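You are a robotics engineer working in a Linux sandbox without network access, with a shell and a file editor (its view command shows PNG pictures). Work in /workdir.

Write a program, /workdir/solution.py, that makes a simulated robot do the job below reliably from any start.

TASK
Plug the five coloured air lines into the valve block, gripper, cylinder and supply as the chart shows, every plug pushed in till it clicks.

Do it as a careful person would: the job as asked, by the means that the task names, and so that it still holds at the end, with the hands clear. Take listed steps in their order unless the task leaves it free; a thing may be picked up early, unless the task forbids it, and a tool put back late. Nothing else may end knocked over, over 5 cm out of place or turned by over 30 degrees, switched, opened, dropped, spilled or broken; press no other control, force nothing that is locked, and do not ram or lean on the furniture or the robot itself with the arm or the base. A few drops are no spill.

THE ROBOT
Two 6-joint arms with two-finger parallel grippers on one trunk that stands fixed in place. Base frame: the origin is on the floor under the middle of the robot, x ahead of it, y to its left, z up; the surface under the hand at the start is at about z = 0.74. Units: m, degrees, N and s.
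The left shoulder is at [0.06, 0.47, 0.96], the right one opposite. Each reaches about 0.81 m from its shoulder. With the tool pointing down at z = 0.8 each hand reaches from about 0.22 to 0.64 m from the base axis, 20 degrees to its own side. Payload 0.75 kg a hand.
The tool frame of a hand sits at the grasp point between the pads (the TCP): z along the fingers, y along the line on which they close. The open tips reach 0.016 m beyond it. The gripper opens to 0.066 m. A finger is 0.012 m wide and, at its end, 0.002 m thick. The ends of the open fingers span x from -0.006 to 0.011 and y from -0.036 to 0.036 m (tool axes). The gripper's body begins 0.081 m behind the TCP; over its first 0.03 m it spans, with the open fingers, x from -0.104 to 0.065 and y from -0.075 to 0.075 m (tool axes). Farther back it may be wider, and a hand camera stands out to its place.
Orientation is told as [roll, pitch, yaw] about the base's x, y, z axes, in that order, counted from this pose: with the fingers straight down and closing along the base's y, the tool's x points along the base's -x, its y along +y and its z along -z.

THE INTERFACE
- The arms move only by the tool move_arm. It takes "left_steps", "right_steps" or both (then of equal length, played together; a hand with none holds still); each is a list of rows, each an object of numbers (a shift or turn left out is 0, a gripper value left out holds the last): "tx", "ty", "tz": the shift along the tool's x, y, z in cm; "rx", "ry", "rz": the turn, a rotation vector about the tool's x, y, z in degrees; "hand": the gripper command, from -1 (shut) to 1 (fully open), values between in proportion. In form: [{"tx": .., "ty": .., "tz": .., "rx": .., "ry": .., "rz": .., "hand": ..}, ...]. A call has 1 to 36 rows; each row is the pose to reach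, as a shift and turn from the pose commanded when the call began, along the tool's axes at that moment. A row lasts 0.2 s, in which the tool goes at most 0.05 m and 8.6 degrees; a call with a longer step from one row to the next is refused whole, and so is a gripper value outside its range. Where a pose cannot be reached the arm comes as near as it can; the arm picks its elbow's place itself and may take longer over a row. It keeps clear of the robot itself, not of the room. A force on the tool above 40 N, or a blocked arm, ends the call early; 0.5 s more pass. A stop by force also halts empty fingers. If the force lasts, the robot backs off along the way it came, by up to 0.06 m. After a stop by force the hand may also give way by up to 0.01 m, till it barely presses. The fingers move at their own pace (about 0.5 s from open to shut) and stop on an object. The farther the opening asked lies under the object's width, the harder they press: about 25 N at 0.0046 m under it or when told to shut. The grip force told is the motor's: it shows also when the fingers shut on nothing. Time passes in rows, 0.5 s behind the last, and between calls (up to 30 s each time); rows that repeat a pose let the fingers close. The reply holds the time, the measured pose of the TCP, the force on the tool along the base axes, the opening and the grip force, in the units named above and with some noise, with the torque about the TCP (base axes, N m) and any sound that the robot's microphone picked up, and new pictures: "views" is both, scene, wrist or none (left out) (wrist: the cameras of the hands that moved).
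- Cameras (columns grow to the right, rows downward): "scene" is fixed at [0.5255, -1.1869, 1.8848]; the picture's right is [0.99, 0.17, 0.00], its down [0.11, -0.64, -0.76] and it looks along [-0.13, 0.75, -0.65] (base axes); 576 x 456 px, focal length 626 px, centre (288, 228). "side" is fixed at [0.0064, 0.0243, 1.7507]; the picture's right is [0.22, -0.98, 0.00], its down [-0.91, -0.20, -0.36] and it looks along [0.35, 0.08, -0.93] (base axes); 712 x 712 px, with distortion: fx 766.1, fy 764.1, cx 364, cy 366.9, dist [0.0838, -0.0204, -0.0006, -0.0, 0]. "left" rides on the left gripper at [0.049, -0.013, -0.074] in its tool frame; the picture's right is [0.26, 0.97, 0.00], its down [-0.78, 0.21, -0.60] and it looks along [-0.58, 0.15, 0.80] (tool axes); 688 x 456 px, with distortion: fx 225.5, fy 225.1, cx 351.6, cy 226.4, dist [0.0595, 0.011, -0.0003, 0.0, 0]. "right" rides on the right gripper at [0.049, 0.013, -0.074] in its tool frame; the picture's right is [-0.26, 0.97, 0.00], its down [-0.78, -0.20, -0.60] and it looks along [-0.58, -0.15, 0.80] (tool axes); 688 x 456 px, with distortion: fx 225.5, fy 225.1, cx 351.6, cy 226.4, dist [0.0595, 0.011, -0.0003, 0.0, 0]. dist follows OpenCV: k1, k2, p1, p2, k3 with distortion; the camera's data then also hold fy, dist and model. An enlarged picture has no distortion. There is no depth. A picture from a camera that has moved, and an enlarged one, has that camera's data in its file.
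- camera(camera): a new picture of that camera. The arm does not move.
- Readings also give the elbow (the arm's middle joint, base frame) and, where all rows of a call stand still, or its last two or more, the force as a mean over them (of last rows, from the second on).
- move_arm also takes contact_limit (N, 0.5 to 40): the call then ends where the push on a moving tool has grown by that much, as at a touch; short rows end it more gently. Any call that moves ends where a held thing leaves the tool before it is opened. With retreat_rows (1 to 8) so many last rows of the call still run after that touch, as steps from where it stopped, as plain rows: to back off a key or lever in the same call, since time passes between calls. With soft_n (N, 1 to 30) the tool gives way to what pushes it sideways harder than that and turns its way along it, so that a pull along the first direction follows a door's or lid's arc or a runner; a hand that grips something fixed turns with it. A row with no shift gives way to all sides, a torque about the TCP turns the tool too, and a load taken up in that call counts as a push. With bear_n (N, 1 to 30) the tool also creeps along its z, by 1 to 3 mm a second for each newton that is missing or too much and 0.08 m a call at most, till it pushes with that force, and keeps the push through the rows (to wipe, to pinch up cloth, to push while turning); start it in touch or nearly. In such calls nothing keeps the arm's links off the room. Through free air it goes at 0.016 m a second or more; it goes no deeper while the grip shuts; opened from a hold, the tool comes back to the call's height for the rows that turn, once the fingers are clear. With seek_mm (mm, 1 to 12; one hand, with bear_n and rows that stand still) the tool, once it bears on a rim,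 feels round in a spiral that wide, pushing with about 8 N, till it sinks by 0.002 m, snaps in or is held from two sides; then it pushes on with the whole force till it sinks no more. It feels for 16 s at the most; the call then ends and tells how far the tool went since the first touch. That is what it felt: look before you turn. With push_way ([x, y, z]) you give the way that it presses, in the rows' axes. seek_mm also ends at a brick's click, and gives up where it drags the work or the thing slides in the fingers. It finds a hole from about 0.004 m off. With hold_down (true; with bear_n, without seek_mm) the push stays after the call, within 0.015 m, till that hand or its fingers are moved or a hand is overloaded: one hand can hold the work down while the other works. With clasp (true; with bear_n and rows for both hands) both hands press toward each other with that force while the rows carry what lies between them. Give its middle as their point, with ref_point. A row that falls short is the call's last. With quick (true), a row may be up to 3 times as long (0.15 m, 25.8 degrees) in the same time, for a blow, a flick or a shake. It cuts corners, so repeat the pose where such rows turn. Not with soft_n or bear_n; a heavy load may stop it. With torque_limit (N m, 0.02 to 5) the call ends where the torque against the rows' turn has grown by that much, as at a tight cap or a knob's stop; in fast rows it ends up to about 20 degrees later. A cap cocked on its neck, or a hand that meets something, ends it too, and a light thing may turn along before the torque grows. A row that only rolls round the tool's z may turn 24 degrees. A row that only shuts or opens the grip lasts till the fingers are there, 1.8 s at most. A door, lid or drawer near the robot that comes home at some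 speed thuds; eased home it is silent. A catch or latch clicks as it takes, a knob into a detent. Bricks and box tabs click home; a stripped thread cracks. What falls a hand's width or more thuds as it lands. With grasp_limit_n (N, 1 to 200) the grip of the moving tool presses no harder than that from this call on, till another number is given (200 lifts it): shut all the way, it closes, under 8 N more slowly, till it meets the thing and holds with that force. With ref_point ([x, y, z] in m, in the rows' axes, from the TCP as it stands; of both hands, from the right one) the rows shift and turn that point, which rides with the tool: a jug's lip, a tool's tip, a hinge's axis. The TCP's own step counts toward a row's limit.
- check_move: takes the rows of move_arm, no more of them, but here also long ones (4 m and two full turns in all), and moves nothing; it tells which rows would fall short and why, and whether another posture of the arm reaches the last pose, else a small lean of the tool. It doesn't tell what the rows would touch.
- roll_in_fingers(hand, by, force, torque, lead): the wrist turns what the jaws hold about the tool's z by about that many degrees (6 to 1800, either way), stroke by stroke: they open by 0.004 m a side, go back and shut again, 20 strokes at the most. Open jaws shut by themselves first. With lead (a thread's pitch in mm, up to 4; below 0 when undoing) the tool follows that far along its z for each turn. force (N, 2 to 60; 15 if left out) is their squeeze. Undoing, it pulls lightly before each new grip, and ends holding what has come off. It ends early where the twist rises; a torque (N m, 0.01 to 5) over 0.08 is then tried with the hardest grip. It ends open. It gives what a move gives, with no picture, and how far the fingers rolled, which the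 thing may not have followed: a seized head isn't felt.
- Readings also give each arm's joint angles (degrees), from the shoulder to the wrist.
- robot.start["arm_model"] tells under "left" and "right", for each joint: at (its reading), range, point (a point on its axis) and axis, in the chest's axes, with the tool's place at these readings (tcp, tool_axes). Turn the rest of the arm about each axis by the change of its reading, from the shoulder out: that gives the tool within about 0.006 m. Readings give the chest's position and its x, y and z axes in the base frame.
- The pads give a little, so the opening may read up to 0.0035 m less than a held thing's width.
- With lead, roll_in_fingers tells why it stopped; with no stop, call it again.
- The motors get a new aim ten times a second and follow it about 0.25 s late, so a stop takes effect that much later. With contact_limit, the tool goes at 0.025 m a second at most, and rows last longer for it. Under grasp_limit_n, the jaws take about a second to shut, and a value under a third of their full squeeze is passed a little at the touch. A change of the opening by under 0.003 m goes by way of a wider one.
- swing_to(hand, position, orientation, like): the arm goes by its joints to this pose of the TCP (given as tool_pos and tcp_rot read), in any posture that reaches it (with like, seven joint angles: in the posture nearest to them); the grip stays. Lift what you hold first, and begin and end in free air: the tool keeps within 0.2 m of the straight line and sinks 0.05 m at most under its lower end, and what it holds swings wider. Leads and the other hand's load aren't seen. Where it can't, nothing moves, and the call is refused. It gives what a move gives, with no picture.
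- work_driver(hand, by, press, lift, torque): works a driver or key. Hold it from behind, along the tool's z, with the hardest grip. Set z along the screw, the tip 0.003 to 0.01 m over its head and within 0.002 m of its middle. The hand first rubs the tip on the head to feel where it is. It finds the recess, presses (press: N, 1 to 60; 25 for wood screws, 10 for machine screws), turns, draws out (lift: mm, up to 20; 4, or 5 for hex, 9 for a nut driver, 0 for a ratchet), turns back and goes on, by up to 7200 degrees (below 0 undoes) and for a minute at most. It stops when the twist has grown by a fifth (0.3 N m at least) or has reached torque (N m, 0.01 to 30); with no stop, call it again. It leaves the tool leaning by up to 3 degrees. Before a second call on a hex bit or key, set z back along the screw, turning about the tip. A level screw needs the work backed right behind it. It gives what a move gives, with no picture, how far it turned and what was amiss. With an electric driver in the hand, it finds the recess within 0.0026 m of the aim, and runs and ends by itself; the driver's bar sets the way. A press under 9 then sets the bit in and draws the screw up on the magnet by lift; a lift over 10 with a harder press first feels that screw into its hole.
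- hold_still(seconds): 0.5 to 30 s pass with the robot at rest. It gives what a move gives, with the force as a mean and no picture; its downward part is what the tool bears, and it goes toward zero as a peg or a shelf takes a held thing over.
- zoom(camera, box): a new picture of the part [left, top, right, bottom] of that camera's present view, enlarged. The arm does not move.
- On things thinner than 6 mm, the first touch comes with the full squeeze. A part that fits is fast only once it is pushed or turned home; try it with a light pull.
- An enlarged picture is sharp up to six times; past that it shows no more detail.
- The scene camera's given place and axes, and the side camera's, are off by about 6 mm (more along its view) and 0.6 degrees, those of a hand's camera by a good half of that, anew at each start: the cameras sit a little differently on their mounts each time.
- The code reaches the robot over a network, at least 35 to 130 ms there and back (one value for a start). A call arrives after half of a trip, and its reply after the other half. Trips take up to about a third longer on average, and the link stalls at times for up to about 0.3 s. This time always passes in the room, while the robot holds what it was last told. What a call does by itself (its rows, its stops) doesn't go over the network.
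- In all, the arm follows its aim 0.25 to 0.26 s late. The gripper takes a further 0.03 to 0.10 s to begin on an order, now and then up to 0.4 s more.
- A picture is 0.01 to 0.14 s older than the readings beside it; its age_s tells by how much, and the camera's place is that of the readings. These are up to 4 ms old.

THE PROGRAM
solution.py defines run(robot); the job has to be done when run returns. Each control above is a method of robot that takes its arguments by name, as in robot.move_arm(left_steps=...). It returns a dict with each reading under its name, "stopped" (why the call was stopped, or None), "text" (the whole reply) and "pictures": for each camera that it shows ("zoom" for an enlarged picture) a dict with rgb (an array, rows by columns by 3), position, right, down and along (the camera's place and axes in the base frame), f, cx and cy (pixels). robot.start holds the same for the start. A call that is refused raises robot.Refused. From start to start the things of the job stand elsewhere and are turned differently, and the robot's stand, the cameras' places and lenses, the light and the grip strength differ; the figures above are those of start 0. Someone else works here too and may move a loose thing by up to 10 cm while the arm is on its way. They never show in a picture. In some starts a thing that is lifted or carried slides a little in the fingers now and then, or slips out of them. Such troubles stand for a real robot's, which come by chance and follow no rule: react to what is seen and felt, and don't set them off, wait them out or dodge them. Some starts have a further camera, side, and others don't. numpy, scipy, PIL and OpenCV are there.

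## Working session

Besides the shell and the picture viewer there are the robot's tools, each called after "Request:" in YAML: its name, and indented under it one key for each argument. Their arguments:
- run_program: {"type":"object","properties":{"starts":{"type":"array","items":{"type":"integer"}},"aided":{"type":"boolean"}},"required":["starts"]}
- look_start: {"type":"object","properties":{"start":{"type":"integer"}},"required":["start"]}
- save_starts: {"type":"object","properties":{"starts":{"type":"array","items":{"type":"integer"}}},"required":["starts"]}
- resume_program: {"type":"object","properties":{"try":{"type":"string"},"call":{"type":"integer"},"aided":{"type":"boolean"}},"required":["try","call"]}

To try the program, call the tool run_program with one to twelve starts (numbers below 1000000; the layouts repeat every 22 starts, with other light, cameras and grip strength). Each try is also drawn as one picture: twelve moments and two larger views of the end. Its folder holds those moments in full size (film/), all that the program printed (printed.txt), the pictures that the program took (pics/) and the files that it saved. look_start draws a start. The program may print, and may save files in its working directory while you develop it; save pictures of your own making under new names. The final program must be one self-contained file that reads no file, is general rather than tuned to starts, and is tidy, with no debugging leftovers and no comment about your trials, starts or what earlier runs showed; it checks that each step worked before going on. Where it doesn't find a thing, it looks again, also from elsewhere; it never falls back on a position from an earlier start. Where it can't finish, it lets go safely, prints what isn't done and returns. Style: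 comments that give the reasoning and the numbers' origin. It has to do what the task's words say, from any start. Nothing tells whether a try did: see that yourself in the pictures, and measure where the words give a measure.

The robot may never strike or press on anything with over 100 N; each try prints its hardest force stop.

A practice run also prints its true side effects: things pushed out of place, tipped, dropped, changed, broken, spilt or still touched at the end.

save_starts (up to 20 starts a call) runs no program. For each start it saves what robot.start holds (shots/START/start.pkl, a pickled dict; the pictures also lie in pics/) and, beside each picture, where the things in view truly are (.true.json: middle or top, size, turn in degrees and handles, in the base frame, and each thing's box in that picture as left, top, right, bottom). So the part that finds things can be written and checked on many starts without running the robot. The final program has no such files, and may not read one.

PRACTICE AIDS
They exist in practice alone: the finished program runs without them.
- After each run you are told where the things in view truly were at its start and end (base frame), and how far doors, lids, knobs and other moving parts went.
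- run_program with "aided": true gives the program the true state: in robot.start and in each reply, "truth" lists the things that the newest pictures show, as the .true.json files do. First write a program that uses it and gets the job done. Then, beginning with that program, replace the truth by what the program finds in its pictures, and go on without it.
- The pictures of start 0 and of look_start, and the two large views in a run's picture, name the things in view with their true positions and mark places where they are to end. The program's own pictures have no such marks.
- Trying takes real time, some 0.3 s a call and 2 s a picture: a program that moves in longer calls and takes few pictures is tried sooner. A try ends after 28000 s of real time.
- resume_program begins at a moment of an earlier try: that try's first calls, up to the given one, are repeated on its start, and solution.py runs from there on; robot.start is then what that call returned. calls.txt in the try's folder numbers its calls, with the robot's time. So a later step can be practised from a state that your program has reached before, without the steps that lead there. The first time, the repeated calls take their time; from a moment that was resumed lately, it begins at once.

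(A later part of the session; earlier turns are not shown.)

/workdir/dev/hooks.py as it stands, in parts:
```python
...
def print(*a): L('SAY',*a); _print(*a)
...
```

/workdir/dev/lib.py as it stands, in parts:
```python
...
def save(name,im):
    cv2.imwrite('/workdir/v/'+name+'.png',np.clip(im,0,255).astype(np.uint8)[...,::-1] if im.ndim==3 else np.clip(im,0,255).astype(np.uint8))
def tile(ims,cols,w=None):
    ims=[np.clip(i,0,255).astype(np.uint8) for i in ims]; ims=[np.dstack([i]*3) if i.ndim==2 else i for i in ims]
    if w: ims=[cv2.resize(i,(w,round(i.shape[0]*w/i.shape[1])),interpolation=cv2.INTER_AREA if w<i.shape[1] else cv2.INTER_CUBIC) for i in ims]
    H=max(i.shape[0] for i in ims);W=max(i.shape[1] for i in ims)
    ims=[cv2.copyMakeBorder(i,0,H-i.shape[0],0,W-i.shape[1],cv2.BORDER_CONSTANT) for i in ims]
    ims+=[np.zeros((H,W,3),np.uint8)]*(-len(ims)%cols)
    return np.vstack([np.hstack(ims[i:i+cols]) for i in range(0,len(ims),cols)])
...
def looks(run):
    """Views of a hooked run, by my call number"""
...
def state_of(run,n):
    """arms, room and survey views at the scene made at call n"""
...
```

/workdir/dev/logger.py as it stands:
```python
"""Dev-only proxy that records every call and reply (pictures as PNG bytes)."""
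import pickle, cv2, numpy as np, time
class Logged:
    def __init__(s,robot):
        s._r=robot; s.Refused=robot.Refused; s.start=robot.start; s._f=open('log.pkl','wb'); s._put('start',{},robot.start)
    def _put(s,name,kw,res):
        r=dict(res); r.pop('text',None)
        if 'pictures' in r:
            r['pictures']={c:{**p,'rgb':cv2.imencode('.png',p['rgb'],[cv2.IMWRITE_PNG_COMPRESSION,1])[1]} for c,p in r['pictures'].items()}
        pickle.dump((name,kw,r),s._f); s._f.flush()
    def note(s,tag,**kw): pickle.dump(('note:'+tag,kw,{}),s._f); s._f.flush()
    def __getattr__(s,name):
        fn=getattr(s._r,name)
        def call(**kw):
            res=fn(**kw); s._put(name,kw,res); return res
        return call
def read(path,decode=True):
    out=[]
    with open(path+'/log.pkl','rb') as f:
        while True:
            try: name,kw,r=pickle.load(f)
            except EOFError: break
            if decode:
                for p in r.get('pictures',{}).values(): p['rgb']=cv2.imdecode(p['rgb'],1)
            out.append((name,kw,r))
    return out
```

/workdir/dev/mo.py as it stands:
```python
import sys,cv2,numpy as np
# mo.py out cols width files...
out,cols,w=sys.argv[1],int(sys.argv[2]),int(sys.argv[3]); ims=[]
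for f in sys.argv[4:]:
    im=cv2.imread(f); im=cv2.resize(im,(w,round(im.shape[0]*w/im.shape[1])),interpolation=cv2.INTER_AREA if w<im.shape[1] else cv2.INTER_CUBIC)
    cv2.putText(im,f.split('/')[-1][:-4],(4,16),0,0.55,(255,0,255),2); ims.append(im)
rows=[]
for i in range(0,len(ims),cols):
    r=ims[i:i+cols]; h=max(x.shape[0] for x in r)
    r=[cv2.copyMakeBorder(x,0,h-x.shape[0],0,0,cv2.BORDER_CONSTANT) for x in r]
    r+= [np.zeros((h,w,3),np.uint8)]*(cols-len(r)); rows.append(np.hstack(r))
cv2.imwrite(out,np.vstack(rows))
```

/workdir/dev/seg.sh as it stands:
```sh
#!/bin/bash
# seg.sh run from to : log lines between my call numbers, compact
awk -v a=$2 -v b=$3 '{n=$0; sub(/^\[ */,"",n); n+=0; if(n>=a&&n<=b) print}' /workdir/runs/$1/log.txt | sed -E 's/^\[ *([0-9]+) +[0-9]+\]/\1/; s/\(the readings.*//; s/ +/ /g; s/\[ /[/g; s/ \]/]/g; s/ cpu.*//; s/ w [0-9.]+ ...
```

View /workdir/v/a.png

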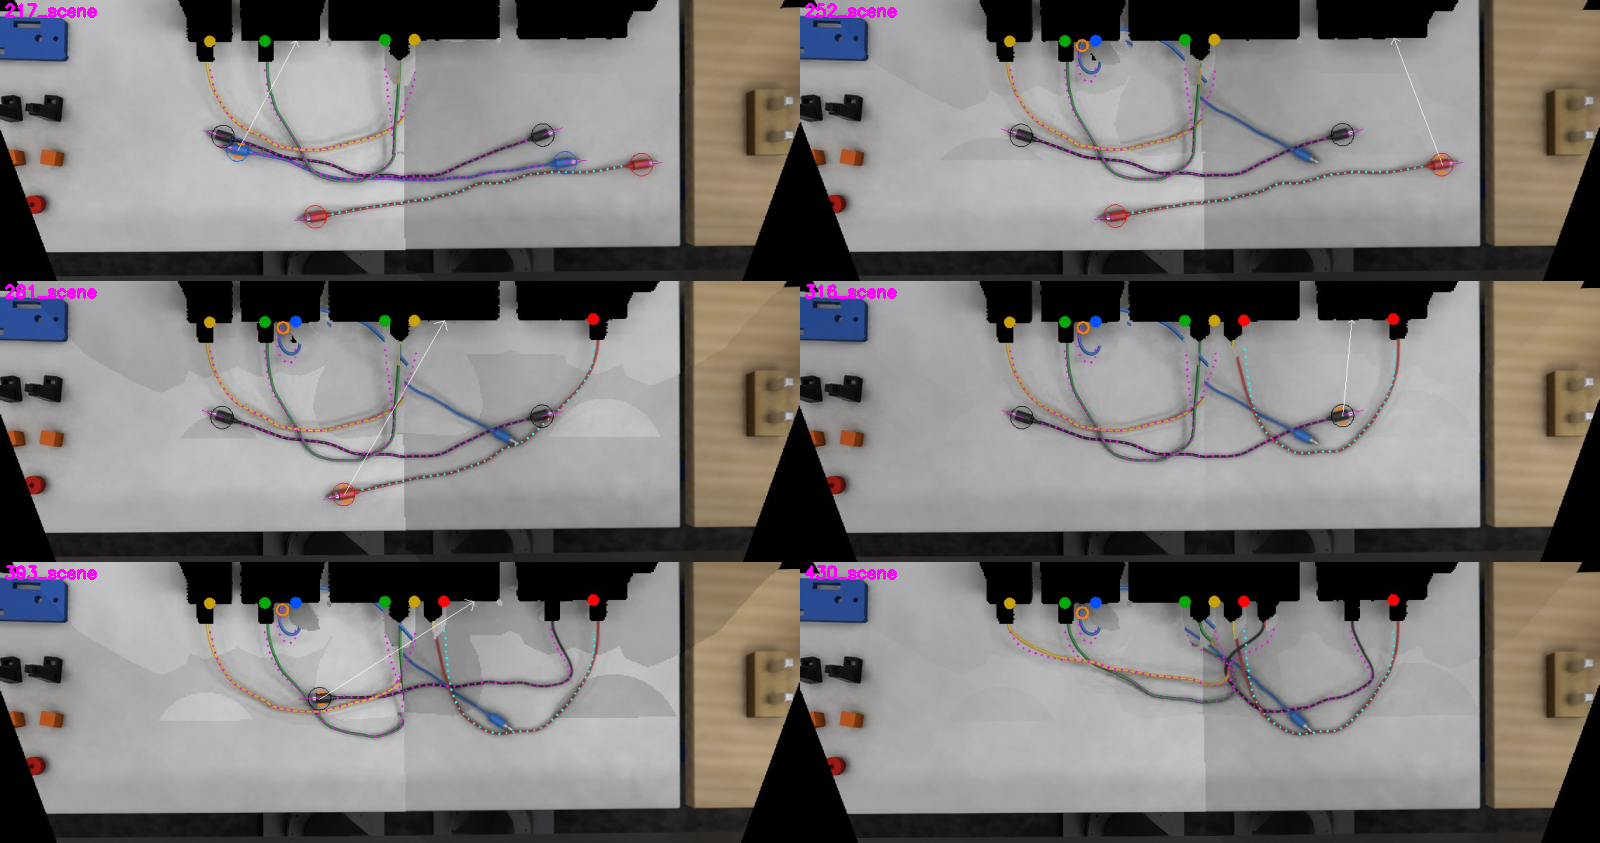

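```bash
cd /workdir; ls runs/030_start65/ runs/030_start65/film; cat src/50_scene.py
```

```text
runs/030_start65/:
calls.txt
cmds.pkl
dbg
film
film.png
log.txt
looks.pkl
pics
printed.txt
solution.py

runs/030_start65/film:
00_0s.png
01_27s.png
02_58s.png
03_93s.png
04_121s.png
05_152s.png
06_194s.png
07_244s.png
08_304s.png
09_430s.png
10_530s.png
11_647s.png

CELL = 0.002
HOSE = 0.43         # from sleeve to sleeve
HOSE_Z = TABLE + 0.0025
JOINED = 6 * HOSE / CELL    # the most that the way along a whole hose may cost (see Tracer)
SLEEVE_END = 0.036  # how far a seated plug stands out of its port


def hose_height(from_port):
    """From a plug in its port a hose takes 130 mm to sink to the table."""
    raised = ramp(from_port, 0.13, 0)
    return HOSE_Z + (PORT_Z - HOSE_Z) * raised ** 2 * (3 - 2 * raised)


class End:
    """One end of a line: in a port, lying (state), or out of sight (neither)."""

    def __init__(self, colour, tail, state=None, port=None):
        self.colour, self.tail, self.state, self.port = colour, tail[:2], state, port
        self.hose = self.other = None    # its hose from the tail on, a point every 5 mm, and the other end
        self.missing = 0.0               # how much more hose there is where it goes out of sight
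        self.overhangs = False           # whether that is at the table's edge

    @property
    def place(self):
        return self.tail if self.state is None else self.state[:2]


class Tracer:
    """Follows a hose over a scene's map of its colour, as the cheapest way: a cell costs about 1
    on the hose, 8 where something else may cover it, and 33 over bare table."""

    def __init__(self, scene, colour):
        image = scene.maps[colour]
        # Blurred, the middle of a hose reads 0.6; a patch over 26 mm wide is no hose.
        strength = ndimage.gaussian_filter(image, 0.8) / 0.6 * (ndimage.uniform_filter(image, 13) < 0.6)
        cost = (1 / (0.03 + np.maximum(strength ** 2, 0.1 * scene.busy))).ravel()
        index = np.arange(cost.size).reshape(image.shape)
        steps = [(index[:-1], index[1:], 1), (index[:, :-1], index[:, 1:], 1),
                 (index[:-1, :-1], index[1:, 1:], 1.414), (index[:-1, 1:], index[1:, :-1], 1.414)]
        a, b = (np.concatenate([step[k].ravel() for step in steps]) for k in (0, 1))
        length = np.concatenate([np.full(step[0].size, step[2]) for step in steps])
        self.graph = sparse.csr_matrix((length * (cost[a] + cost[b]) / 2, (a, b)), (cost.size,) * 2)
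        self.node = lambda point: index[scene.cell(point)]
        self.points = scene.grids[colour].reshape(-1, 3)
        pieces = ndimage.label(strength > 0.55, np.ones((3, 3)))[0].ravel()
        self.seed = self.points[(pieces == np.bincount(pieces, pieces > 0).argmax()).argmax()]    # on the longest piece

    def spread(self, start, limit):
        return dijkstra(self.graph, directed=False, indices=self.node(start), limit=limit, return_predecessors=True)

    def far_end(self, start):
        """Where the hose that begins at a point is last seen: the longest way that is not too dear."""
        total, before = self.spread(start, JOINED)
        reached = np.flatnonzero(before >= 0)
        steps = np.linalg.norm(self.points[reached] - self.points[before[reached]], axis=1)
        length = dijkstra(sparse.csr_matrix((steps, (before[reached], reached)), self.graph.shape), indices=self.node(start))
        return self.points[reached[(length[reached] / CELL - 0.2 * total[reached]).argmax()], :2]

    def joins(self, start, end):
        return self.spread(start, JOINED)[0][self.node(end)] < JOINED

    def way(self, start, end):
        """The hose between two points, a point every 5 mm."""
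        before, nodes = self.spread(start, math.inf)[1], [self.node(end)]
        while before[nodes[-1]] >= 0:
            nodes.append(before[nodes[-1]])
        points = ndimage.gaussian_filter1d(self.points[nodes[::-1]], 1.5, axis=0, mode="nearest")
        walked = np.append(0, np.cumsum(np.linalg.norm(np.diff(points, axis=0), axis=1)))
        return np.column_stack([np.interp(np.arange(0, walked[-1] + 0.002, 0.005), walked, axis) for axis in points.T])


class Scene:
    """The plugs and hoses on the table, from pictures taken high above it."""

    def __init__(self, views, room):
        self.views, self.room = views, room
        self.corner = room.row.origin[:2] + [-0.42, -0.84]
        self.places = self.corner + CELL * np.stack(np.mgrid[:240, :570], -1)
        for view in views:
            clear = np.pad(view.seen * uncovered(view, room.solids(), 0.0003), 1).astype(np.uint8)
            view.inside = ramp(cv2.distanceTransform(clear, cv2.DIST_L2, 3)[1:-1, 1:-1], 0, 40) ** 0.5
        self.images = {colour: [coloured(view, colour) for view in views] for colour in LINES}
        self.grids, self.maps, self.sources = {}, {}, {}
        for colour, images in self.images.items():
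            self.grids[colour] = self.surface(room.seated.intersection(LINES[colour]))
            self.maps[colour], self.sources[colour] = self.lay(images, self.grids[colour])
        colourless, self.source = self.lay([1 - saturation(view.rgb) for view in views], self.surface([]))
        self.busy = np.maximum(np.max(list(self.maps.values()), 0), 0.5 * (self.source < 0))
        bare = (self.busy < 0.4) & (colourless > 0.8)
        # The table is the outline of the largest bare patch. What shows beyond it doesn't lie on it.
        patches = ndimage.label(ndimage.binary_dilation(ndimage.binary_erosion(bare, iterations=2), iterations=5))[0]
        largest = bare & (patches == np.bincount(patches.ravel(), (bare & (patches > 0)).ravel()).argmax())
        table = cv2.fillConvexPoly(np.zeros(bare.shape, np.uint8), cv2.convexHull(cv2.findNonZero(largest.astype(np.uint8))), 1)
        self.inland = ndimage.distance_transform_edt(table) * CELL
        behind, aside = np.moveaxis(room.row.local(self.surface([]))[..., :2], -1, 0)
        self.maps["black"] *= (behind < 0) | (np.abs(aside + 0.28) > 0.33)    # the units have black plates
        for image in self.maps.values():
            image *= self.inland > 0.003
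            image *= ~ndimage.maximum_filter(ndimage.uniform_filter(image, 25) > 0.55, 27)    # too large for a line
        self.ends = {colour: self.find_line(colour) for colour in LINES}

    def surface(self, ports):
        """Where a hose is to be expected if it comes straight out of these ports."""
        apart = np.ones(self.places.shape[:2])
        for port in ports:
            apart = np.minimum(apart, np.linalg.norm(self.places - self.room.row.mouth(port)[:2], axis=2))
        return np.dstack([self.places, hose_height(apart - SLEEVE_END)])

    def lay(self, images, grid):
        """A map, and which picture each cell is from (-1: none): the steepest, away from any border."""
        pixels = [view.project(grid) for view in self.views]
        merits = [sample(view.inside, at) * unit(view.place - grid)[..., 2] for view, at in zip(self.views, pixels)]
        source = np.where(np.max(merits, 0) > 0.05, np.argmax(merits, 0), -1)
        return sum(sample(image, at) * (source == k) for k, (image, at) in enumerate(zip(images, pixels))), source

    def cell(self, points):
        cells = np.round((np.asarray(points)[..., :2] - self.corner) / CELL).astype(int)
        return tuple(np.moveaxis(np.clip(cells, 0, np.array(self.source.shape) - 1), -1, 0))

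    def shows_in(self, colour, port):
        """Whether the colour is where the back of a seated plug would be."""
        row = self.room.row
        spots = row.mouth(port) + np.array([[-back, side, 0] for back in (0.022, 0.027, 0.032) for side in (-0.002, 0, 0.002)]) @ row.axes.T
        return max((sample(image, view.project(spots)) * sample(view.seen, view.project(spots))).mean()
                   for view, image in zip(self.views, self.images[colour])) > 0.5

    def find_plugs(self, colour):
        """Lying plugs of a colour, the plainest first. They are where the colour is thickest."""
        thick = ndimage.gaussian_filter(self.maps[colour], 0.005 / CELL)
        peaks = np.argwhere((thick == ndimage.maximum_filter(thick, 9)) & (thick > 0.42) & (self.sources[colour] >= 0))
        found = []
        for cell in sorted(map(tuple, peaks), key=lambda cell: -thick[cell])[:12]:
            view, image = self.views[self.sources[colour][cell]], self.images[colour][self.sources[colour][cell]]
            middle = view.on_level(view.project(self.grids[colour][cell]), LYING_Z)
            found.append(plug_near(view, image * (view.inside > 0), middle, 0.008, np.radians(np.arange(0, 360, 15))))
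        plugs = []
        for state, likeness in sorted(found, key=lambda plug: -plug[1]):
            new = all(np.linalg.norm(state[:2] - other[:2]) > 0.012 for other in plugs)
            if likeness > 0.55 and new and self.inland[self.cell(state)] > 0.004:
                plugs.append(state)
        return plugs

    def find_line(self, colour):
        """The two ends of a line, or none if it doesn't show."""
        row, tracer = self.room.row, Tracer(self, colour)
        seated = [End(colour, row.mouth(port) - (SLEEVE_END + 0.004) * row.axes[:, 0], port=port)
                  for port in LINES[colour] if port in self.room.seated]
        ends = [end for end in seated if self.shows_in(colour, end.port)]
        for state in self.find_plugs(colour) if len(ends) < 2 else []:
            end = End(colour, state[:3] - 0.024 * plug_axes(state)[:, 0], state)
            # Other small parts on the table have the same colours, but no hose.
            if np.linalg.norm(tracer.far_end(end.tail) - end.tail) > 0.07 and (not ends or tracer.joins(ends[0].tail, end.tail)):
                ends.append(end)
        # A plug that has clicked but doesn't show is taken to be hidden, unless it lies elsewhere.
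        ends = (ends + [end for end in seated if end not in ends])[:2]
        while len(ends) < 2:
            ends.append(End(colour, tracer.far_end(ends[0].tail if ends else tracer.seed)))
        hose = tracer.way(ends[0].tail, ends[1].tail)
        if len(hose) < 30 and ends[0].state is None and not ends[0].port:
            return []
        # A hose that curls back lies lower than the map took it to, so its points move on along their rays.
        walked = 0.005 * np.arange(len(hose))
        heights = hose_height(np.minimum(walked if ends[0].port else 1, walked[::-1] if ends[1].port else 1))
        rays = hose - np.array([view.place for view in self.views])[self.sources[colour][self.cell(hose)]]
        hose = hose + rays * ((heights - hose[:, 2]) / rays[:, 2])[:, None]
        ends[0].hose, ends[0].other, ends[1].hose, ends[1].other = hose, ends[1], hose[::-1], ends[0]
        for end in ends:
            if end.state is None and not end.port:
                end.tail, end.missing = end.hose[0, :2], max(HOSE - walked[-1], 0)
                end.overhangs = self.inland[self.cell(end.tail)] < 0.012
        return ends

    def lies_over(self, colour, own, points):
        """At which points of one line another one lies over it: it is higher there, or hides it."""
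        cells = self.cell(points)
        shown = self.maps[colour][cells]
        return (shown > 0.5) & ((self.grids[colour][cells][:, 2] > points[:, 2] + 0.004) | (shown > self.maps[own][cells]))

    def clutter(self, colours, without=None):
        """Balls (x, y, z, radius) along these lines, less one end and the start of its hose."""
        balls = [np.zeros((0, 4))]
        for ends in filter(None, map(self.ends.get, colours)):
            hose = without.hose[8:] if without in ends else ends[0].hose
            balls.append(np.column_stack([hose, np.full(len(hose), 0.0025)]))
            for end in ends:
                if end is not without and end.state is not None:
                    balls.append([[*(end.state[:3] + x * plug_axes(end.state)[:, 0]), radius]
                                  for x, radius in ((-0.019, 0.004), (-0.009, 0.007), (-0.003, 0.007), (0.004, 0.007), (0.018, 0.004))])
        return np.vstack(balls)
```

```bash
cd /workdir; cat src/55_survey.py src/45_room.py; dev/seg.sh 030_start65 217 252
```

```text
# Parts of a hand camera's picture (as for the left hand).
WIDE_BOX = [121, 0, 581, 215]       # all that the open fingers leave free
TABLE_BOX = [161, 0, 541, 215]
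HOVER_BOX = [261, 80, 441, 210]     # round what lies 45 mm beyond the fingertips
GRIP_BOX = [258, 140, 450, 266]     # a held plug, and the port between the fingers


def find_row(arm):
    """Look for the ports from well above: the picture, and the row as it shows there."""
    for x, y, tilt in ((0.32, 0.14, 36), (0.27, 0.14, 40), (0.33, 0.24, 32), (0.33, 0.06, 32), (0.36, 0.16, 42), (0.25, 0.28, 40)):
        arm.swing(np.array([x, y * arm.own, 1.04]), attitude(-arm.own * math.radians(15), math.radians(tilt)), width=OPEN)
        view = arm.look(WIDE_BOX)
        points = view.on_level(find_bores(view), PORT_Z)
        names = name_bores(points)
        if len(names) >= 7:    # with fewer, another part of the row may fit as well
            points = points[list(names.values())]
            return view, names, Row(points[:, 0].mean(), (points[:, 1] + ALONG[list(names)]).mean(), 0)
    raise Failed("the row of ports was not found")


def calibration_poses(arm, row, view):
    """Poses near the table that show three ports or more, each as unlike those before as can be."""
    view, random, poses = copy.copy(view), np.random.default_rng(0), []
    for back, y, z, yaw, tilt, lean in random.uniform([0.07, -0.05, 0.87, -95, 0, -30], [0.24, 0.42, 0.98, 95, 40, 30], (1500, 6)):
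        p, R = np.array([row.origin[0] - back, y * arm.own, z]), attitude(*np.radians([yaw, tilt, lean]))
        if arm.reaches(p, R) and arm.chain.stretch(p, R) < 0.96:
            view.place, view.axes = arm.camera(arm.joints_for(p, R))
            pixels, rays = view.project(row.mouths), row.mouths - view.place
            plain = view.holds(pixels, 40) & (sample(view.seen, pixels + [0, 25]) > 0.9)
            if (plain & (unit(rays)[:, 0] > 0.45) & (np.linalg.norm(rays, axis=1) < 0.36)).sum() >= 3:
                poses.append((p, R))
    joints = np.array([arm.joints_for(*pose) for pose in poses]) * [1, 2, 2, 1, 1, 1]
    apart = np.linalg.norm(joints - joints.mean(0), axis=1)
    for _ in poses:
        k = apart.argmax()
        apart = np.minimum(apart, np.linalg.norm(joints - joints[k], axis=1))
        yield poses[k]


def calibrate(arms, room):
    """Find the row of ports, and from it how far each hand truly is from its readings.

    The readings are some degrees off, which is centimetres at arm's length. The ports are a known
    pattern at a known height, so pictures of them from many postures tell those errors."""
    sightings = {}
    for arm in arms:
        arm.swing(*arm.rest, width=OPEN)
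    for arm in arms:
        room.make_way(arm)
        first, names, row = find_row(arm)
        sightings[arm] = [(first, list(names), find_bores(first)[list(names.values())])]
        room.row, miss = adjust(room.row or row, sightings)
        views, poses = [first], calibration_poses(arm, room.row, first)
        for count in (7, 4, 4):
            for pose in sorted(itertools.islice(poses, count), key=lambda pose: -arm.joints_for(*pose)[5]):
                room.travel(arm, *pose)
                view = arm.look(WIDE_BOX)
                views.append(view)
                bores = find_bores(view)
                apart = np.linalg.norm(room.row.mouths[:, None] - view.on_level(bores, PORT_Z), axis=2)
                ports = np.flatnonzero(apart.min(1, initial=1) < 0.018)    # under half their least spacing
                if len(ports):
                    sightings[arm].append((view, ports, bores[apart[ports].argmin(1)]))
                    room.row, miss = adjust(room.row, sightings)
            fingers = find_fingers(arm, views)
            room.row, miss = adjust(room.row, sightings)
            if len(sightings[arm]) >= 7 and miss < 0.0007 and fingers > 0.6:
                break


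def survey(arms, room, shift=0.0):
    """Each hand looks down on its half of the table: up to the units, then at the near edge."""
    views = []
    for arm in sorted(arms, key=lambda arm: arm is not room.working):
        for back, tilt in ((0.14, 12), (0.17, -10)):
            p = room.row.world(np.array([-back, shift - ALONG[-1] / 2 + 0.2 * arm.own, 0.35]))
            R = attitude(-arm.own * math.radians(15), math.radians(tilt))    # the camera is turned so on the hand
            while arm.chain.stretch(p, R) > 0.97:
                p += 0.01 * unit(arm.chain.shoulder - p)
            room.travel(arm, p, R, OPEN)
            views.append(arm.look(TABLE_BOX))
    return views

# The units as boxes, in mm: from and to, behind the mouths, along the row and over the table.
UNITS = np.array([
    [3, 70, -29, 29, 0, 6], [9, 56, -21, 21, 0, 71], [8, 60, -21, 21, 71, 130],     # supply and gauge
    [3, 70, 47, 154, 0, 6], [9, 56, 56, 146, 0, 71], [20, 44, 72, 129, 71, 112],    # gripper and jaws
    [3, 70, 173, 410, 0, 6], [9, 56, 183, 401, 0, 71],                              # valve block
    [14, 52, 197, 260, 71, 98], [14, 52, 323, 386, 71, 98],                         # its coils and buttons
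    [3, 70, 441, 592, 0, 6], [8, 58, 446, 587, 0, 75], [24, 42, 587, 620, 30, 50],  # cylinder and rod
] + [[0, 9, 1000 * along - 9, 1000 * along + 9, 31, 49] for along in ALONG]) / 1000
# Where the hand has no business: the chart behind the units, and the next bench.
BEYOND = np.array([[105, 400, -300, 900, 0, 300], [-400, 400, 800, 1200, 0, 300]]) / 1000


class Room:
    """What a hand must not touch: the units, the plugs that are in, and the other arm."""

    def __init__(self):
        self.row = None
        self.seated = set()     # ports whose plugs have clicked
        self.working = None     # the arm that is over the table; the other one rests

    def boxes(self):
        plugs = [[-0.04, 0, PORTS[port] - 0.008, PORTS[port] + 0.008, 0.032, 0.048] for port in self.seated]
        return np.vstack([UNITS, np.reshape(plugs, (-1, 6))])

    def solids(self):
        return [self.row.world(np.array([[x, -along, z] for x in b[:2] for along in b[2:4] for z in b[4:]]))
                for b in self.boxes()]

    def clearance(self, arm, p, R, width):
        """The hand's least distance from all that; only the fingers may come near the table."""
        fingers, rest = hand_points(round(width, 3), arm.own)
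        points = self.row.local(np.vstack([fingers, rest]) @ R.T + p) * [1, -1, 1]
        boxes = np.vstack([self.boxes(), BEYOND])
        low, high = boxes[:, ::2], boxes[:, 1::2]
        near = np.maximum(low - points.max(0), points.min(0) - high).max(1) < 0.03
        outside = np.maximum(np.maximum(low[near] - points[:, None], points[:, None] - high[near]), 0)
        return min(math.sqrt((outside ** 2).sum(2).min(initial=0.03 ** 2)), points[len(fingers):, 2].min() - 0.015)

    def make_way(self, arm):
        if self.working not in (None, arm):
            self.travel(self.working, *self.working.rest)
        self.working = arm

    def travel(self, arm, p, R, width=None):
        """Through free air: the TCP goes straight, so a held line is never stretched on the way,
        and the hand turns as its joints would by themselves, which keeps them in their ranges.
        Where that comes too near to anything, the way bows up and back."""
        self.make_way(arm)
        start, goal = arm.pose()[0], arm.joints_for(p, R)
        count = max(arm.rows_to(p, R, 0.04), int(np.abs(goal - arm.joints).max() / math.radians(9)))
        widest = max(arm.width, width or 0)
        enough = min(0.015, *(self.clearance(arm, *arm.pose(joints), widest) - 0.001 for joints in (arm.joints, goal)))
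        ways = []
        for back, up in ((0, 0), (0, 0.03), (0.03, 0.03), (0.03, 0.07), (0.07, 0.07), (0.07, 0.12), (0.12, 0.12)):
            path = []
            for t in eased(count):
                even = arm.joints + t * (goal - arm.joints)
                joints = arm.joints_for(start + t * (p - start) + math.sin(math.pi * t) * np.array([-back, 0, up]), arm.pose(even)[1])
                path.append(np.clip(even + wrap(joints - even), *arm.chain.range.T))
            ways.append((min(self.clearance(arm, *arm.pose(joints), widest) for joints in path), path))
            if ways[-1][0] > enough:
                break
        arm.follow(max(ways, key=lambda way: way[0])[1], width)
217 scene [210, 212, 215, 217] yel:SS430 gre:SS435 blu:LL430 red:LL430 bla:LL430
217 MOVE blue plug left [-154.8 -38.3] 77 t/l [20. -28.] w/a [22. -3.] -> CLOSE
218 grip 24.00 -> 23.80 tip z 336.60 F [-10.4 7.5 -7.2]
221 hover like 0.97 share 0.90 moved [-0.4 -0.8 0.] [1.2 -0.2 -0.1] vs truth [1.5 -1.4 0.]
223 settle [0.6 -1.7 0.2] F [0.8 -2.2 2.6]
227 settle [-0.2 -2. 1.3] F [1.8 -4.5 6.]
228 grip 0.00 -> 13.80 tip z 8.17 F [0.4 -3.7 8.1]
230 hold share 0.79 [1. -0.1 -16.7] [0. 21.4 22.9] vs truth [1. -2.6 0.6]
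234 hold share 0.82 [0. -0.1 -17.9] [0. 23.6 45.6] vs truth [0.5 1.2 2.3]
234 port CLOSE fit 0.95 [0. -0.3 0.]
235 settle [1.3 -0.6 0.7] F [-6.4 6. 3.4]
235 push from [-2.7 -0.7 0.7] [-0.3 -0.1 -0.2]
236 at [-0.4 -0.5 0.1] F [-10.9 9.3 4.4]
237 at [1.7 -0.1 -0.9] F [-14.3 8.8 5.1]
238 at [3.2 -0.3 -0.8] F [-19.7 10. 6.1]
239 at [4.2 -0.3 -1.3] F [-24.4 10.8 5.1]
240 heard snap
240 at [7.5 0.4 -0.3] F [-20.3 5.8 2.8]
241 at [7.4 0.1 -0.6] F [2.9 -1.6 0.3]
241 pushed True
242 grip 24.00 -> 24.00 tip z 41.03 F [-0.5 1.4 -1.5]
252 scene [245, 247, 250, 252] yel:SS430 gre:SS435 blu:S?80 red:LL430 bla:LL435
252 MOVE red plug right [-180.7 -614.] -85 t/l [20. 0.] w/a [22. -3.] -> PULL
```

```bash
cd /workdir/dev; ls ../runs/030_start65/pics | sed -n 20,70p | tr '\n' ' '; cat lib.py; python3 mo.py ../v/a.png 2 800 ../runs/030_start65/film/{09_430s,11_647s}.png
```

```text
017_zoom.png 020_zoom.json 020_zoom.png 022_zoom.json 022_zoom.png 026_zoom.json 026_zoom.png 029_zoom.json 029_zoom.png 031_zoom.json 031_zoom.png 034_zoom.json 034_zoom.png 036_zoom.json 036_zoom.png 039_zoom.json 039_zoom.png 041_zoom.json 041_zoom.png 044_zoom.json 044_zoom.png 047_zoom.json 047_zoom.png 049_zoom.json 049_zoom.png 053_zoom.json 053_zoom.png 055_zoom.json 055_zoom.png 059_zoom.json 059_zoom.png 080_zoom.json 080_zoom.png 082_zoom.json 082_zoom.png 086_zoom.json 086_zoom.png 088_zoom.json 088_zoom.png 093_zoom.json 093_zoom.png 099_zoom.json 099_zoom.png 103_zoom.json 103_zoom.png 114_zoom.json 114_zoom.png 116_zoom.json 116_zoom.png 120_zoom.json 120_zoom.png """exec all src parts into this namespace"""
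import glob,sys
sys.path.insert(0,'/workdir/dev')
for _f in sorted(glob.glob('/workdir/src/*.py')): exec(compile(open(_f).read(),_f,'exec'))
from logger import read
def save(name,im):
    cv2.imwrite('/workdir/v/'+name+'.png',np.clip(im,0,255).astype(np.uint8)[...,::-1] if im.ndim==3 else np.clip(im,0,255).astype(np.uint8))
def tile(ims,cols,w=None):
    ims=[np.clip(i,0,255).astype(np.uint8) for i in ims]; ims=[np.dstack([i]*3) if i.ndim==2 else i for i in ims]
    if w: ims=[cv2.resize(i,(w,round(i.shape[0]*w/i.shape[1])),interpolation=cv2.INTER_AREA if w<i.shape[1] else cv2.INTER_CUBIC) for i in ims]
    H=max(i.shape[0] for i in ims);W=max(i.shape[1] for i in ims)
    ims=[cv2.copyMakeBorder(i,0,H-i.shape[0],0,W-i.shape[1],cv2.BORDER_CONSTANT) for i in ims]
    ims+=[np.zeros((H,W,3),np.uint8)]*(-len(ims)%cols)
    return np.vstack([np.hstack(ims[i:i+cols]) for i in range(0,len(ims),cols)])
np.set_printoptions(precision=2,suppress=True,linewidth=170)
class Fake:
    def __init__(s,start): s.start=start; s.pic=None
    def zoom(s,**kw): return {'pictures':{'zoom':s.pic}}
def replay(run):
    """arms and the list of (arm, view, note) of a logged run"""
    L=read('/workdir/runs/'+run); fk=Fake(L[0][2]); A={h:Arm(fk,h) for h in('left','right')}; out=[]
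    for n,kw,r in L:
        if n=='zoom': fk.pic=r['pictures']['zoom']; tr=r.get('truth')
        if n=='note:look':
            a=A[kw['h']]; a.width=kw['width']; v=a.look([0,0,1,1]); v.what=kw['what']; v.arm=a; v.truth=tr; v.width=kw['width']; out.append(v)
    return A,out,L
def repose(v):
    a=v.arm; v.place,v.axes=a.camera(v.joints); v.tool=p,R=a.pose(v.joints); v.seen=uncovered(v,[finger(v.width,s)@R.T+p for s in(1,-1)])
exec(open('/workdir/dev/viz.py').read())
import pickle,os,json
def looks(run):
    """Views of a hooked run, by my call number"""
    d='/workdir/runs/'+run; out={}; files=sorted(glob.glob(d+'/pics/*_zoom.png'),key=lambda f:int(os.path.basename(f).split('_')[0]))
    with open(d+'/looks.pkl','rb') as f:
        for png in files:
            try: l=pickle.load(f)
            except EOFError: break
            l['png']=png; out[l['n']]=l
    return out
def view_of(l):
    v=View(dict(rgb=cv2.imread(l['png'])[...,::-1],f=l['f'],cx=l['centre'][0],cy=l['centre'][1]),l['place'],l['axes'])
    v.joints,v.tool,v.n,v.truth=l['joints'],l['tool'],l['n'],l['truth']; p,R=v.tool
    v.seen=uncovered(v,[finger(l['width'],s)@R.T+p for s in(1,-1)]); return v
def state_of(run,n):
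    """arms, room and survey views at the scene made at call n"""
    d='/workdir/runs/'+run; S=pickle.load(open(f'{d}/dbg/{n:03d}_state.pkl','rb'))
    fk=Fake(pickle.load(open('/workdir/shots/0/start.pkl','rb'))); arms=[]
    for dd in S['arms']:
        a=Arm(fk,dd['side']); a.__dict__.update(dd); arms.append(a)
    room=Room(); room.row=Row(*S['row']); room.seated=S['seated']
    line=[l for l in open(d+'/log.txt') if ' scene ' in l and int(l[1:].split()[0])==n][0]
    LK=looks(run); ns=eval(line[line.index('scene [')+6:line.index(']',line.index('scene ['))+1])
    return arms,room,[view_of(LK[k]) for k in ns]
```

View /workdir/v/a.png

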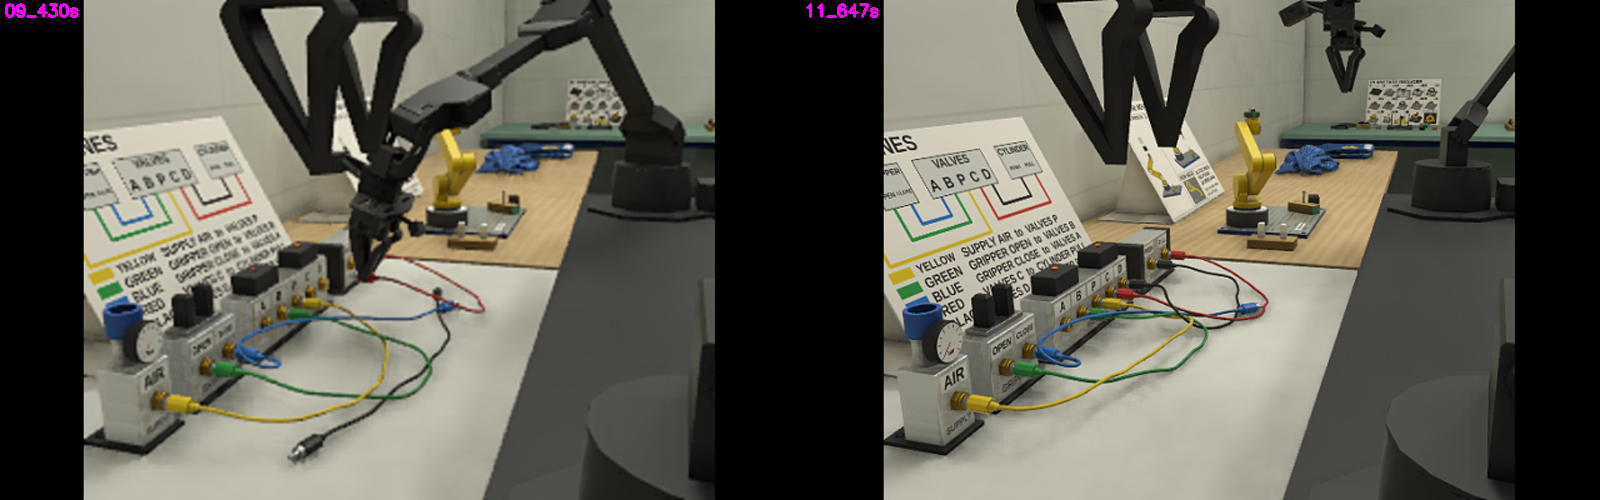

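```bash
cd /workdir/dev; cat > t_pics.py <<'E'
# t_pics.py RUN n n n ... : raw hand-camera pictures at my call numbers -> v/a.png
from lib import *
LK=looks(sys.argv[1]); ims=[]
for n in sys.argv[2:]:
    im=cv2.imread(LK[int(n)]['png'])[...,::-1].copy(); cv2.putText(im,n,(4,22),0,0.8,(255,0,255),2); ims.append(im)
save('a',tile(ims,int(os.environ.get('C',2)),int(os.environ.get('W',780))))
E
python3 t_pics.py 030_start65 221 230 234 245
```

```text
(no output)
```

View /workdir/v/a.png

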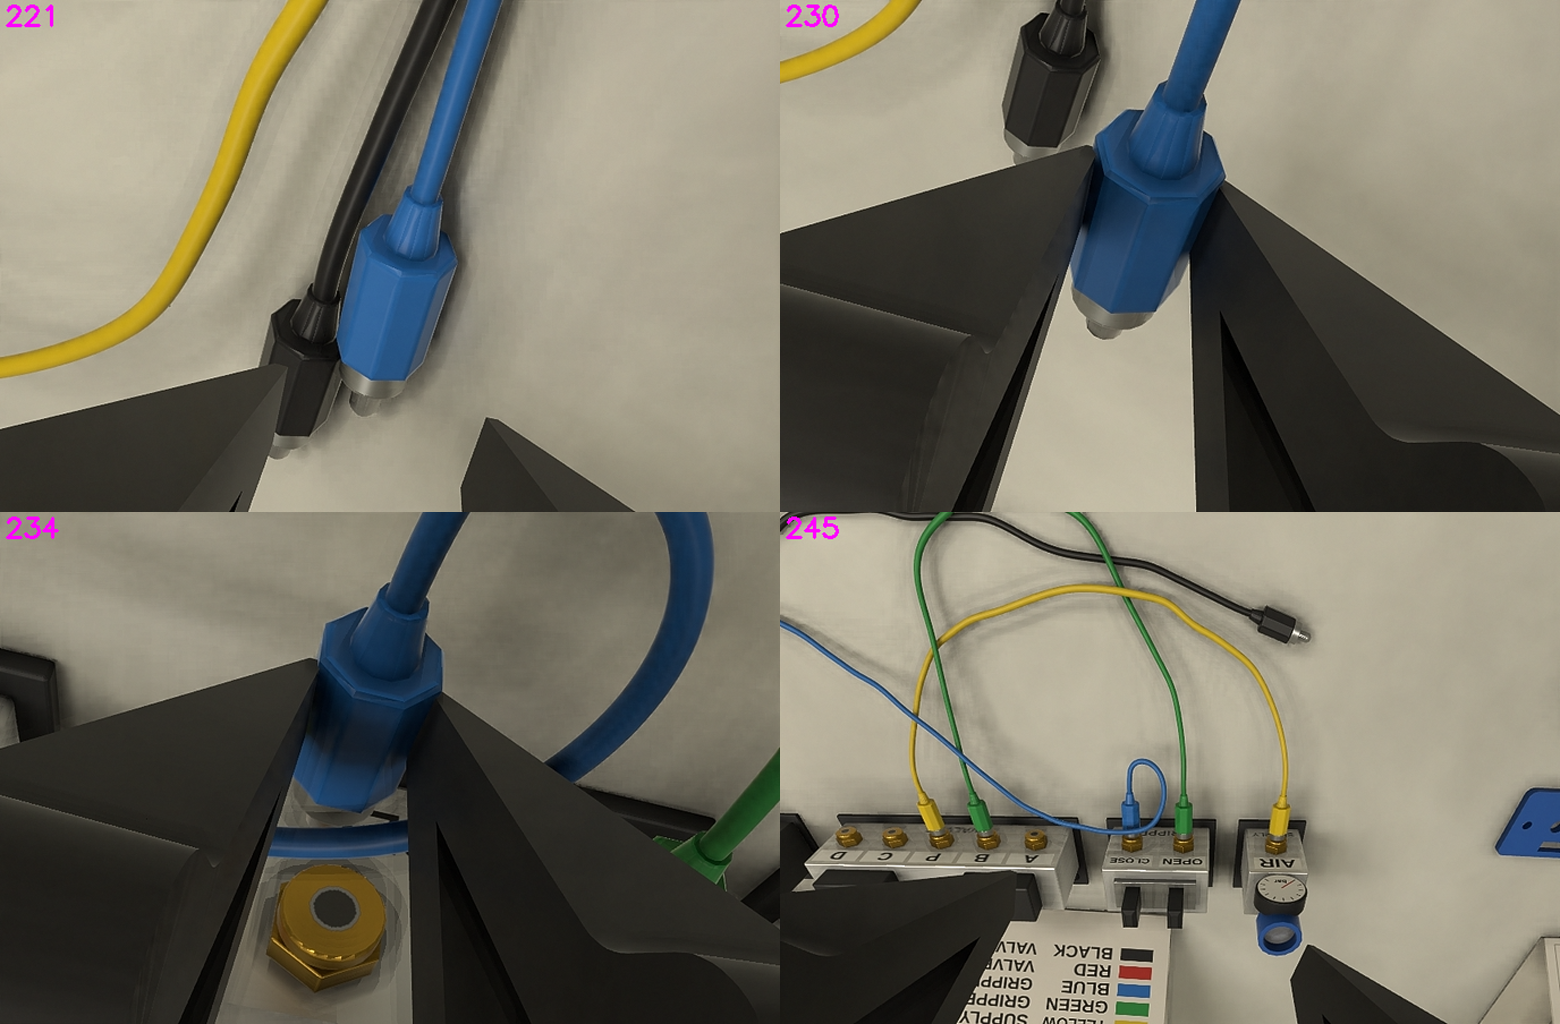

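```bash
cd /workdir/dev; cat > t_j.py <<'E'
from lib import *
LK=looks(sys.argv[1])
for n in sys.argv[2:]:
    l=LK[int(n)]; print(n,np.degrees(l['joints']))
arms,room,views=state_of(sys.argv[1],217)
print(np.degrees(arms[0].chain.range))
E
python3 t_j.py 030_start65 221 230 234; cat hooks.py | head -120; cat t_first.py
```

```text
221 [  62.14   20.94  127.53  -57.74   42.71 -168.32]
230 [  64.15   19.24  127.34  -53.88   46.05 -170.42]
234 [ 44.67  34.45  96.15 -27.78  35.8   66.26]
[[-175.  175.]
 [-104.   70.]
 [   2.  178.]
 [-175.  175.]
 [-105.  126.]
 [-175.  175.]]
# ---------------------------------------------------------------- dev hooks
import os,sys,pickle,time,traceback
exec(open('/workdir/dev/viz.py').read())
class D: n=0; t=0; truth={}; log=None; last=None; looks=[]; fits=[]; k=0; arms=[]; room=None
def L(*a):
    D.log.write(f'[{D.n:3d} {D.t:5.0f}] '+' '.join(np.array2string(np.asarray(x),precision=1,suppress_small=True,max_line_width=200) if isinstance(x,np.ndarray) else f'{x:.2f}' if isinstance(x,float) else str(x) for x in a)+'\n'); D.log.flush()
def J(name,im):
    D.k+=1; cv2.imwrite(f'dbg/{D.n:03d}_{name}.jpg',np.clip(im,0,255).astype(np.uint8)[...,::-1],[cv2.IMWRITE_JPEG_QUALITY,88])
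class Proxy:
    def __init__(s,r): s._r=r; s.Refused=r.Refused; s.start=r.start
    def __getattr__(s,name):
        fn=getattr(s._r,name)
        def call(**kw):
            r=fn(**kw); D.n+=1; D.t=r.get('time_s',D.t); D.last=r
            if 'truth' in r: D.truth=r['truth']
            if r.get('stopped'): L('STOP',r['stopped'])
            if r.get('heard'): L('heard',r['heard'])
            return r
        return call
def hook(owner,name,after=None,before=None):
    fn=owner[name] if isinstance(owner,dict) else getattr(owner,name)
    def w(*a,**k):
        if before: before(*a,**k)
        r=fn(*a,**k)
        if after:
            try: after(r,*a,**k)
            except Exception: L('hook error',traceback.format_exc())
        return r
    if isinstance(owner,dict): owner[name]=w
    else: setattr(owner,name,w)
GL=globals()
def near_truth(colour,p):
    c=[np.array(t['centre']) for t in D.truth if t['name']==colour+' hose plug']
    return min(c,key=lambda c:np.linalg.norm(c-p)) if c else p*np.nan
def _look(v,arm,box):
    v.n=D.n; D.view=v
    with open('looks.pkl','ab') as f: pickle.dump(dict(n=D.n,side=arm.side,joints=v.joints,width=arm.width,place=v.place,axes=v.axes,tool=v.tool,f=v.f,centre=v.centre,box=box,truth=[t for t in D.truth if 'plug' in t['name']]),f)
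hook(Arm,'look',_look)
def _fit(r,*a): D.fit=r; D.fits=D.fits[-20:]+[r]
hook(GL,'fit_outline',_fit)
def _pn(r,*a): D.pn=r
hook(GL,'port_near',_pn)
def _pl(r,*a): D.pl=r
hook(GL,'plug_near',_pl)
def _adj(r,row,S): D.adj=r[1],[len(s) for s in S.values()]
hook(GL,'adjust',_adj)
def dump(name='state'):
    pickle.dump(dict(row=D.room.row.state,seated=set(D.room.seated),arms=[{k:v for k,v in a.__dict__.items() if k not in('robot','chain')} for a in D.arms]),open(f'dbg/{D.n:03d}_{name}.pkl','wb'))
def _cal(r,arms,room):
    D.arms=arms; D.room=room; L('calibrated',room.row.state*1e3,'rms',D.adj[0]*1e3,D.adj[1])
hook(GL,'calibrate',_cal)
def _scene(r,sc,views,room):
    D.scene=sc; dump()
    L('scene',[v.n for v in views],' '.join(f"{c[:3]}:{''.join(('S' if sc.shows_in(c,e.port) else 's') if e.port else 'L' if e.state is not None else 'H' if e.overhangs else '?' for e in E)}{len(E[0].hose)*5 if E else 0}" for c,E in sc.ends.items()))
    J('scene',scene_pic(sc)); D.t0=time.process_time()
hook(Scene,'__init__',_scene)
def _choose(m,pl):
    if not m: L('NO MOVE'); return
    end,g,goal=m; J('scene',scene_pic(pl.scene,2,m))
    L('MOVE',end.colour,'hose' if g.hose else 'plug',g.arm.side,D.room.row.local(g.state[:3])[:2]*1e3,round(math.degrees(wrap(g.state[3]))),'t/l',np.degrees([g.tilt,g.lean]),'w/a',np.array([g.width,g.along])*1e3,'->',goal if isinstance(goal,str) else D.room.row.local(goal[:3])[:2]*1e3,'cpu',time.process_time()-D.t0)
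hook(Planner,'choose',_choose)
def _grip(r,arm,w,*a): L('  grip',w*1e3,'->',arm.width*1e3,'tip z',(arm.pose()[0]+arm.pose()[1]@TIP)[2]*1e3-740,'F',arm.force)
hook(Arm,'grip',_grip)
def _hover(x,arm,colour,state):
    L(' hover like',float(D.pl[1]),'share',float(max(f[1] for f in D.fits[-3:])),'moved',(x[:3]-state[:3])*1e3,np.degrees(x[3:]-state[3:]),'vs truth',(x[:3]-near_truth(colour,x[:3]))*1e3)
    J('hover',draw(D.view,plug_parts(x)))
hook(GL,'look_at_plug',_hover)
def _hose(x,arm,colour,state):
    L(' hose moved',(x[:3]-state[:3])*1e3,np.degrees(x[3]-state[3]))
    J('hose',draw(D.view,plug_parts(x,[turned([(-.01,.0025),(.01,.0025)],12)])))
hook(GL,'look_at_hose',_hose)
def _hold(r,hold,colour):
    v=hold.view; c=hold.parts(v.tool,hold.state,(np.zeros((1,3)),))[0][0]
    L(' hold share',float(D.fit[1]),hold.state[:3]*1e3,np.degrees(hold.state[3:]),'vs truth',(c-near_truth(colour,c))*1e3)
    J('hold',draw(v,hold.parts(v.tool,hold.state,(BODY,SLEEVE,*STEEL))))
hook(GL,'look_at_hold',_hold)
def _port(m,room,hold,colour,port):
    v=D.view; L(' port',port,'fit',D.pn[1],None if m is None else (m-room.row.mouth(port))*1e3)
    im=draw(v,hold.parts(v.tool,hold.state,(BODY,SLEEVE,*STEEL)))
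    c=m if m is not None else room.row.mouth(port)
    J('hold',draw(v,[c+np.c_[np.zeros(24),circle(r,24)] for r in(0.0038,0.008)],im,(0,255,255)))
hook(GL,'look_at_port',_port)
def _seat(r,room,arm,colour,port):
    m=room.row.mouth(port); t=near_truth(colour,m)
    L(' seat',port,'share',float(max(f[1] for f in D.fits[-6:])),'port',float(D.pn[1]),None if r is None else (round(r[1]*1e3,1),np.round(np.degrees(r[0][3:])).tolist(),np.round((D.view.on_level(D.pn[0],PORT_Z)-m)*1e3,1).tolist()),'truth x',t[0]*1e3)
    if r is not None:
        c=D.view.on_level(D.pn[0],PORT_Z)
        J('seat',draw(D.view,[c+np.c_[np.zeros(24),circle(0.0072,24)]],draw(D.view,plug_parts(r[0])),(0,255,255)))
hook(GL,'look_at_seat',_seat)
def _push0(arm,p,R,way): D.push=arm,p,R,way; L(' push from',(arm.pose()[0]-p)*1e3,np.degrees(turn_vector(arm.pose()[1]@R.T)))
def _push(ok,arm,p,R,way): D.push=None; L(' pushed',ok)
D.push=None
hook(GL,'push_home',_push,_push0)
def _cmd(r,arm,aims,width=None,**k):
    if D.push: L('   at',(arm.pose()[0]-D.push[1])*1e3,'F',arm.force,'w',arm.width*1e3)
hook(Arm,'command',_cmd)
def _settle(left,arm,p,R,*a,**k): L('  settle',(arm.pose()[0]-p)*1e3,'F',arm.force)
hook(Arm,'settle',_settle)
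_print=print
def print(*a): L('SAY',*a); _print(*a)
_run=run
def run(robot):
    os.makedirs('dbg',exist_ok=True); D.log=open('log.txt','w'); D.n=0; D.t=0; t=time.time()
    try: _run(Proxy(robot))
    except BaseException: L('CRASH',traceback.format_exc()); raise
    finally: L('end; real',time.time()-t,'cpu',time.process_time(),'MB',__import__('resource').getrusage(0).ru_maxrss//1024,'began',time.strftime('%H:%M',time.gmtime(t)))
def _c0(arm,aims,width=None,**k): D.c0=arm.aim.copy(),arm.joints.copy()
def _c1(r,arm,aims,width=None,**k):
    with open('cmds.pkl','ab') as f: pickle.dump(dict(n=D.n,side=arm.side,aim0=D.c0[0],j0=D.c0[1],aims=np.array(aims),aim=arm.aim.copy(),j=arm.joints.copy(),F=arm.force,T=D.last[arm.side+'_ft_torque'],stop=r,push=bool(D.push),width=arm.width),f)
hook(Arm,'command',_c1,_c0)
from lib import *
import time
def show(pl,m):
    if not m: return 'NO MOVE'
    e,g,goal=m; row=pl.room.row
    return f"{e.colour} end{np.round(row.local(np.array([*e.place,0]))[:2]*1e3)} {'hose' if g.hose else 'plug'} {g.arm.side} {np.round(row.local(g.state[:3])[:2]*1e3)} t/l {np.round(np.degrees([g.tilt,g.lean]))} -> {goal if isinstance(goal,str) else np.round(row.local(goal[:3])[:2]*1e3)}"
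for run in sys.argv[1:]:
    run,_,sel=run.partition(':')
    ns=[int(l[1:].split()[0]) for l in open(f'/workdir/runs/{run}/log.txt') if ' scene ' in l]
    for n in map(int,sel.split(',')) if sel else ns[:1]:
        arms,room,views=state_of(run,n); sc=Scene(views,room); t=time.time(); pl=Planner(sc,arms,[],collections.Counter(),float(os.environ.get("NUDGE",0))); m=pl.choose()
        cr=[e.colour[:3]+str(round(1e3*pl.back(e.place))) for E in sc.ends.values() for e in E if not e.port and pl.back(e.place)<0.075 and np.abs(room.row.mouths[:,1]-e.place[1]).min()<0.055]
        cr+=[e.colour[:3]+'@'+str(round(1e3*pl.pinned(e,LINES))) for e in pl.loose if pl.pinned(e,LINES)]
        print(run,n,cr,show(pl,m),f'{time.time()-t:.0f}s',flush=True); save(f's{run[4:]}_{n}',scene_pic(sc,2,m))
```

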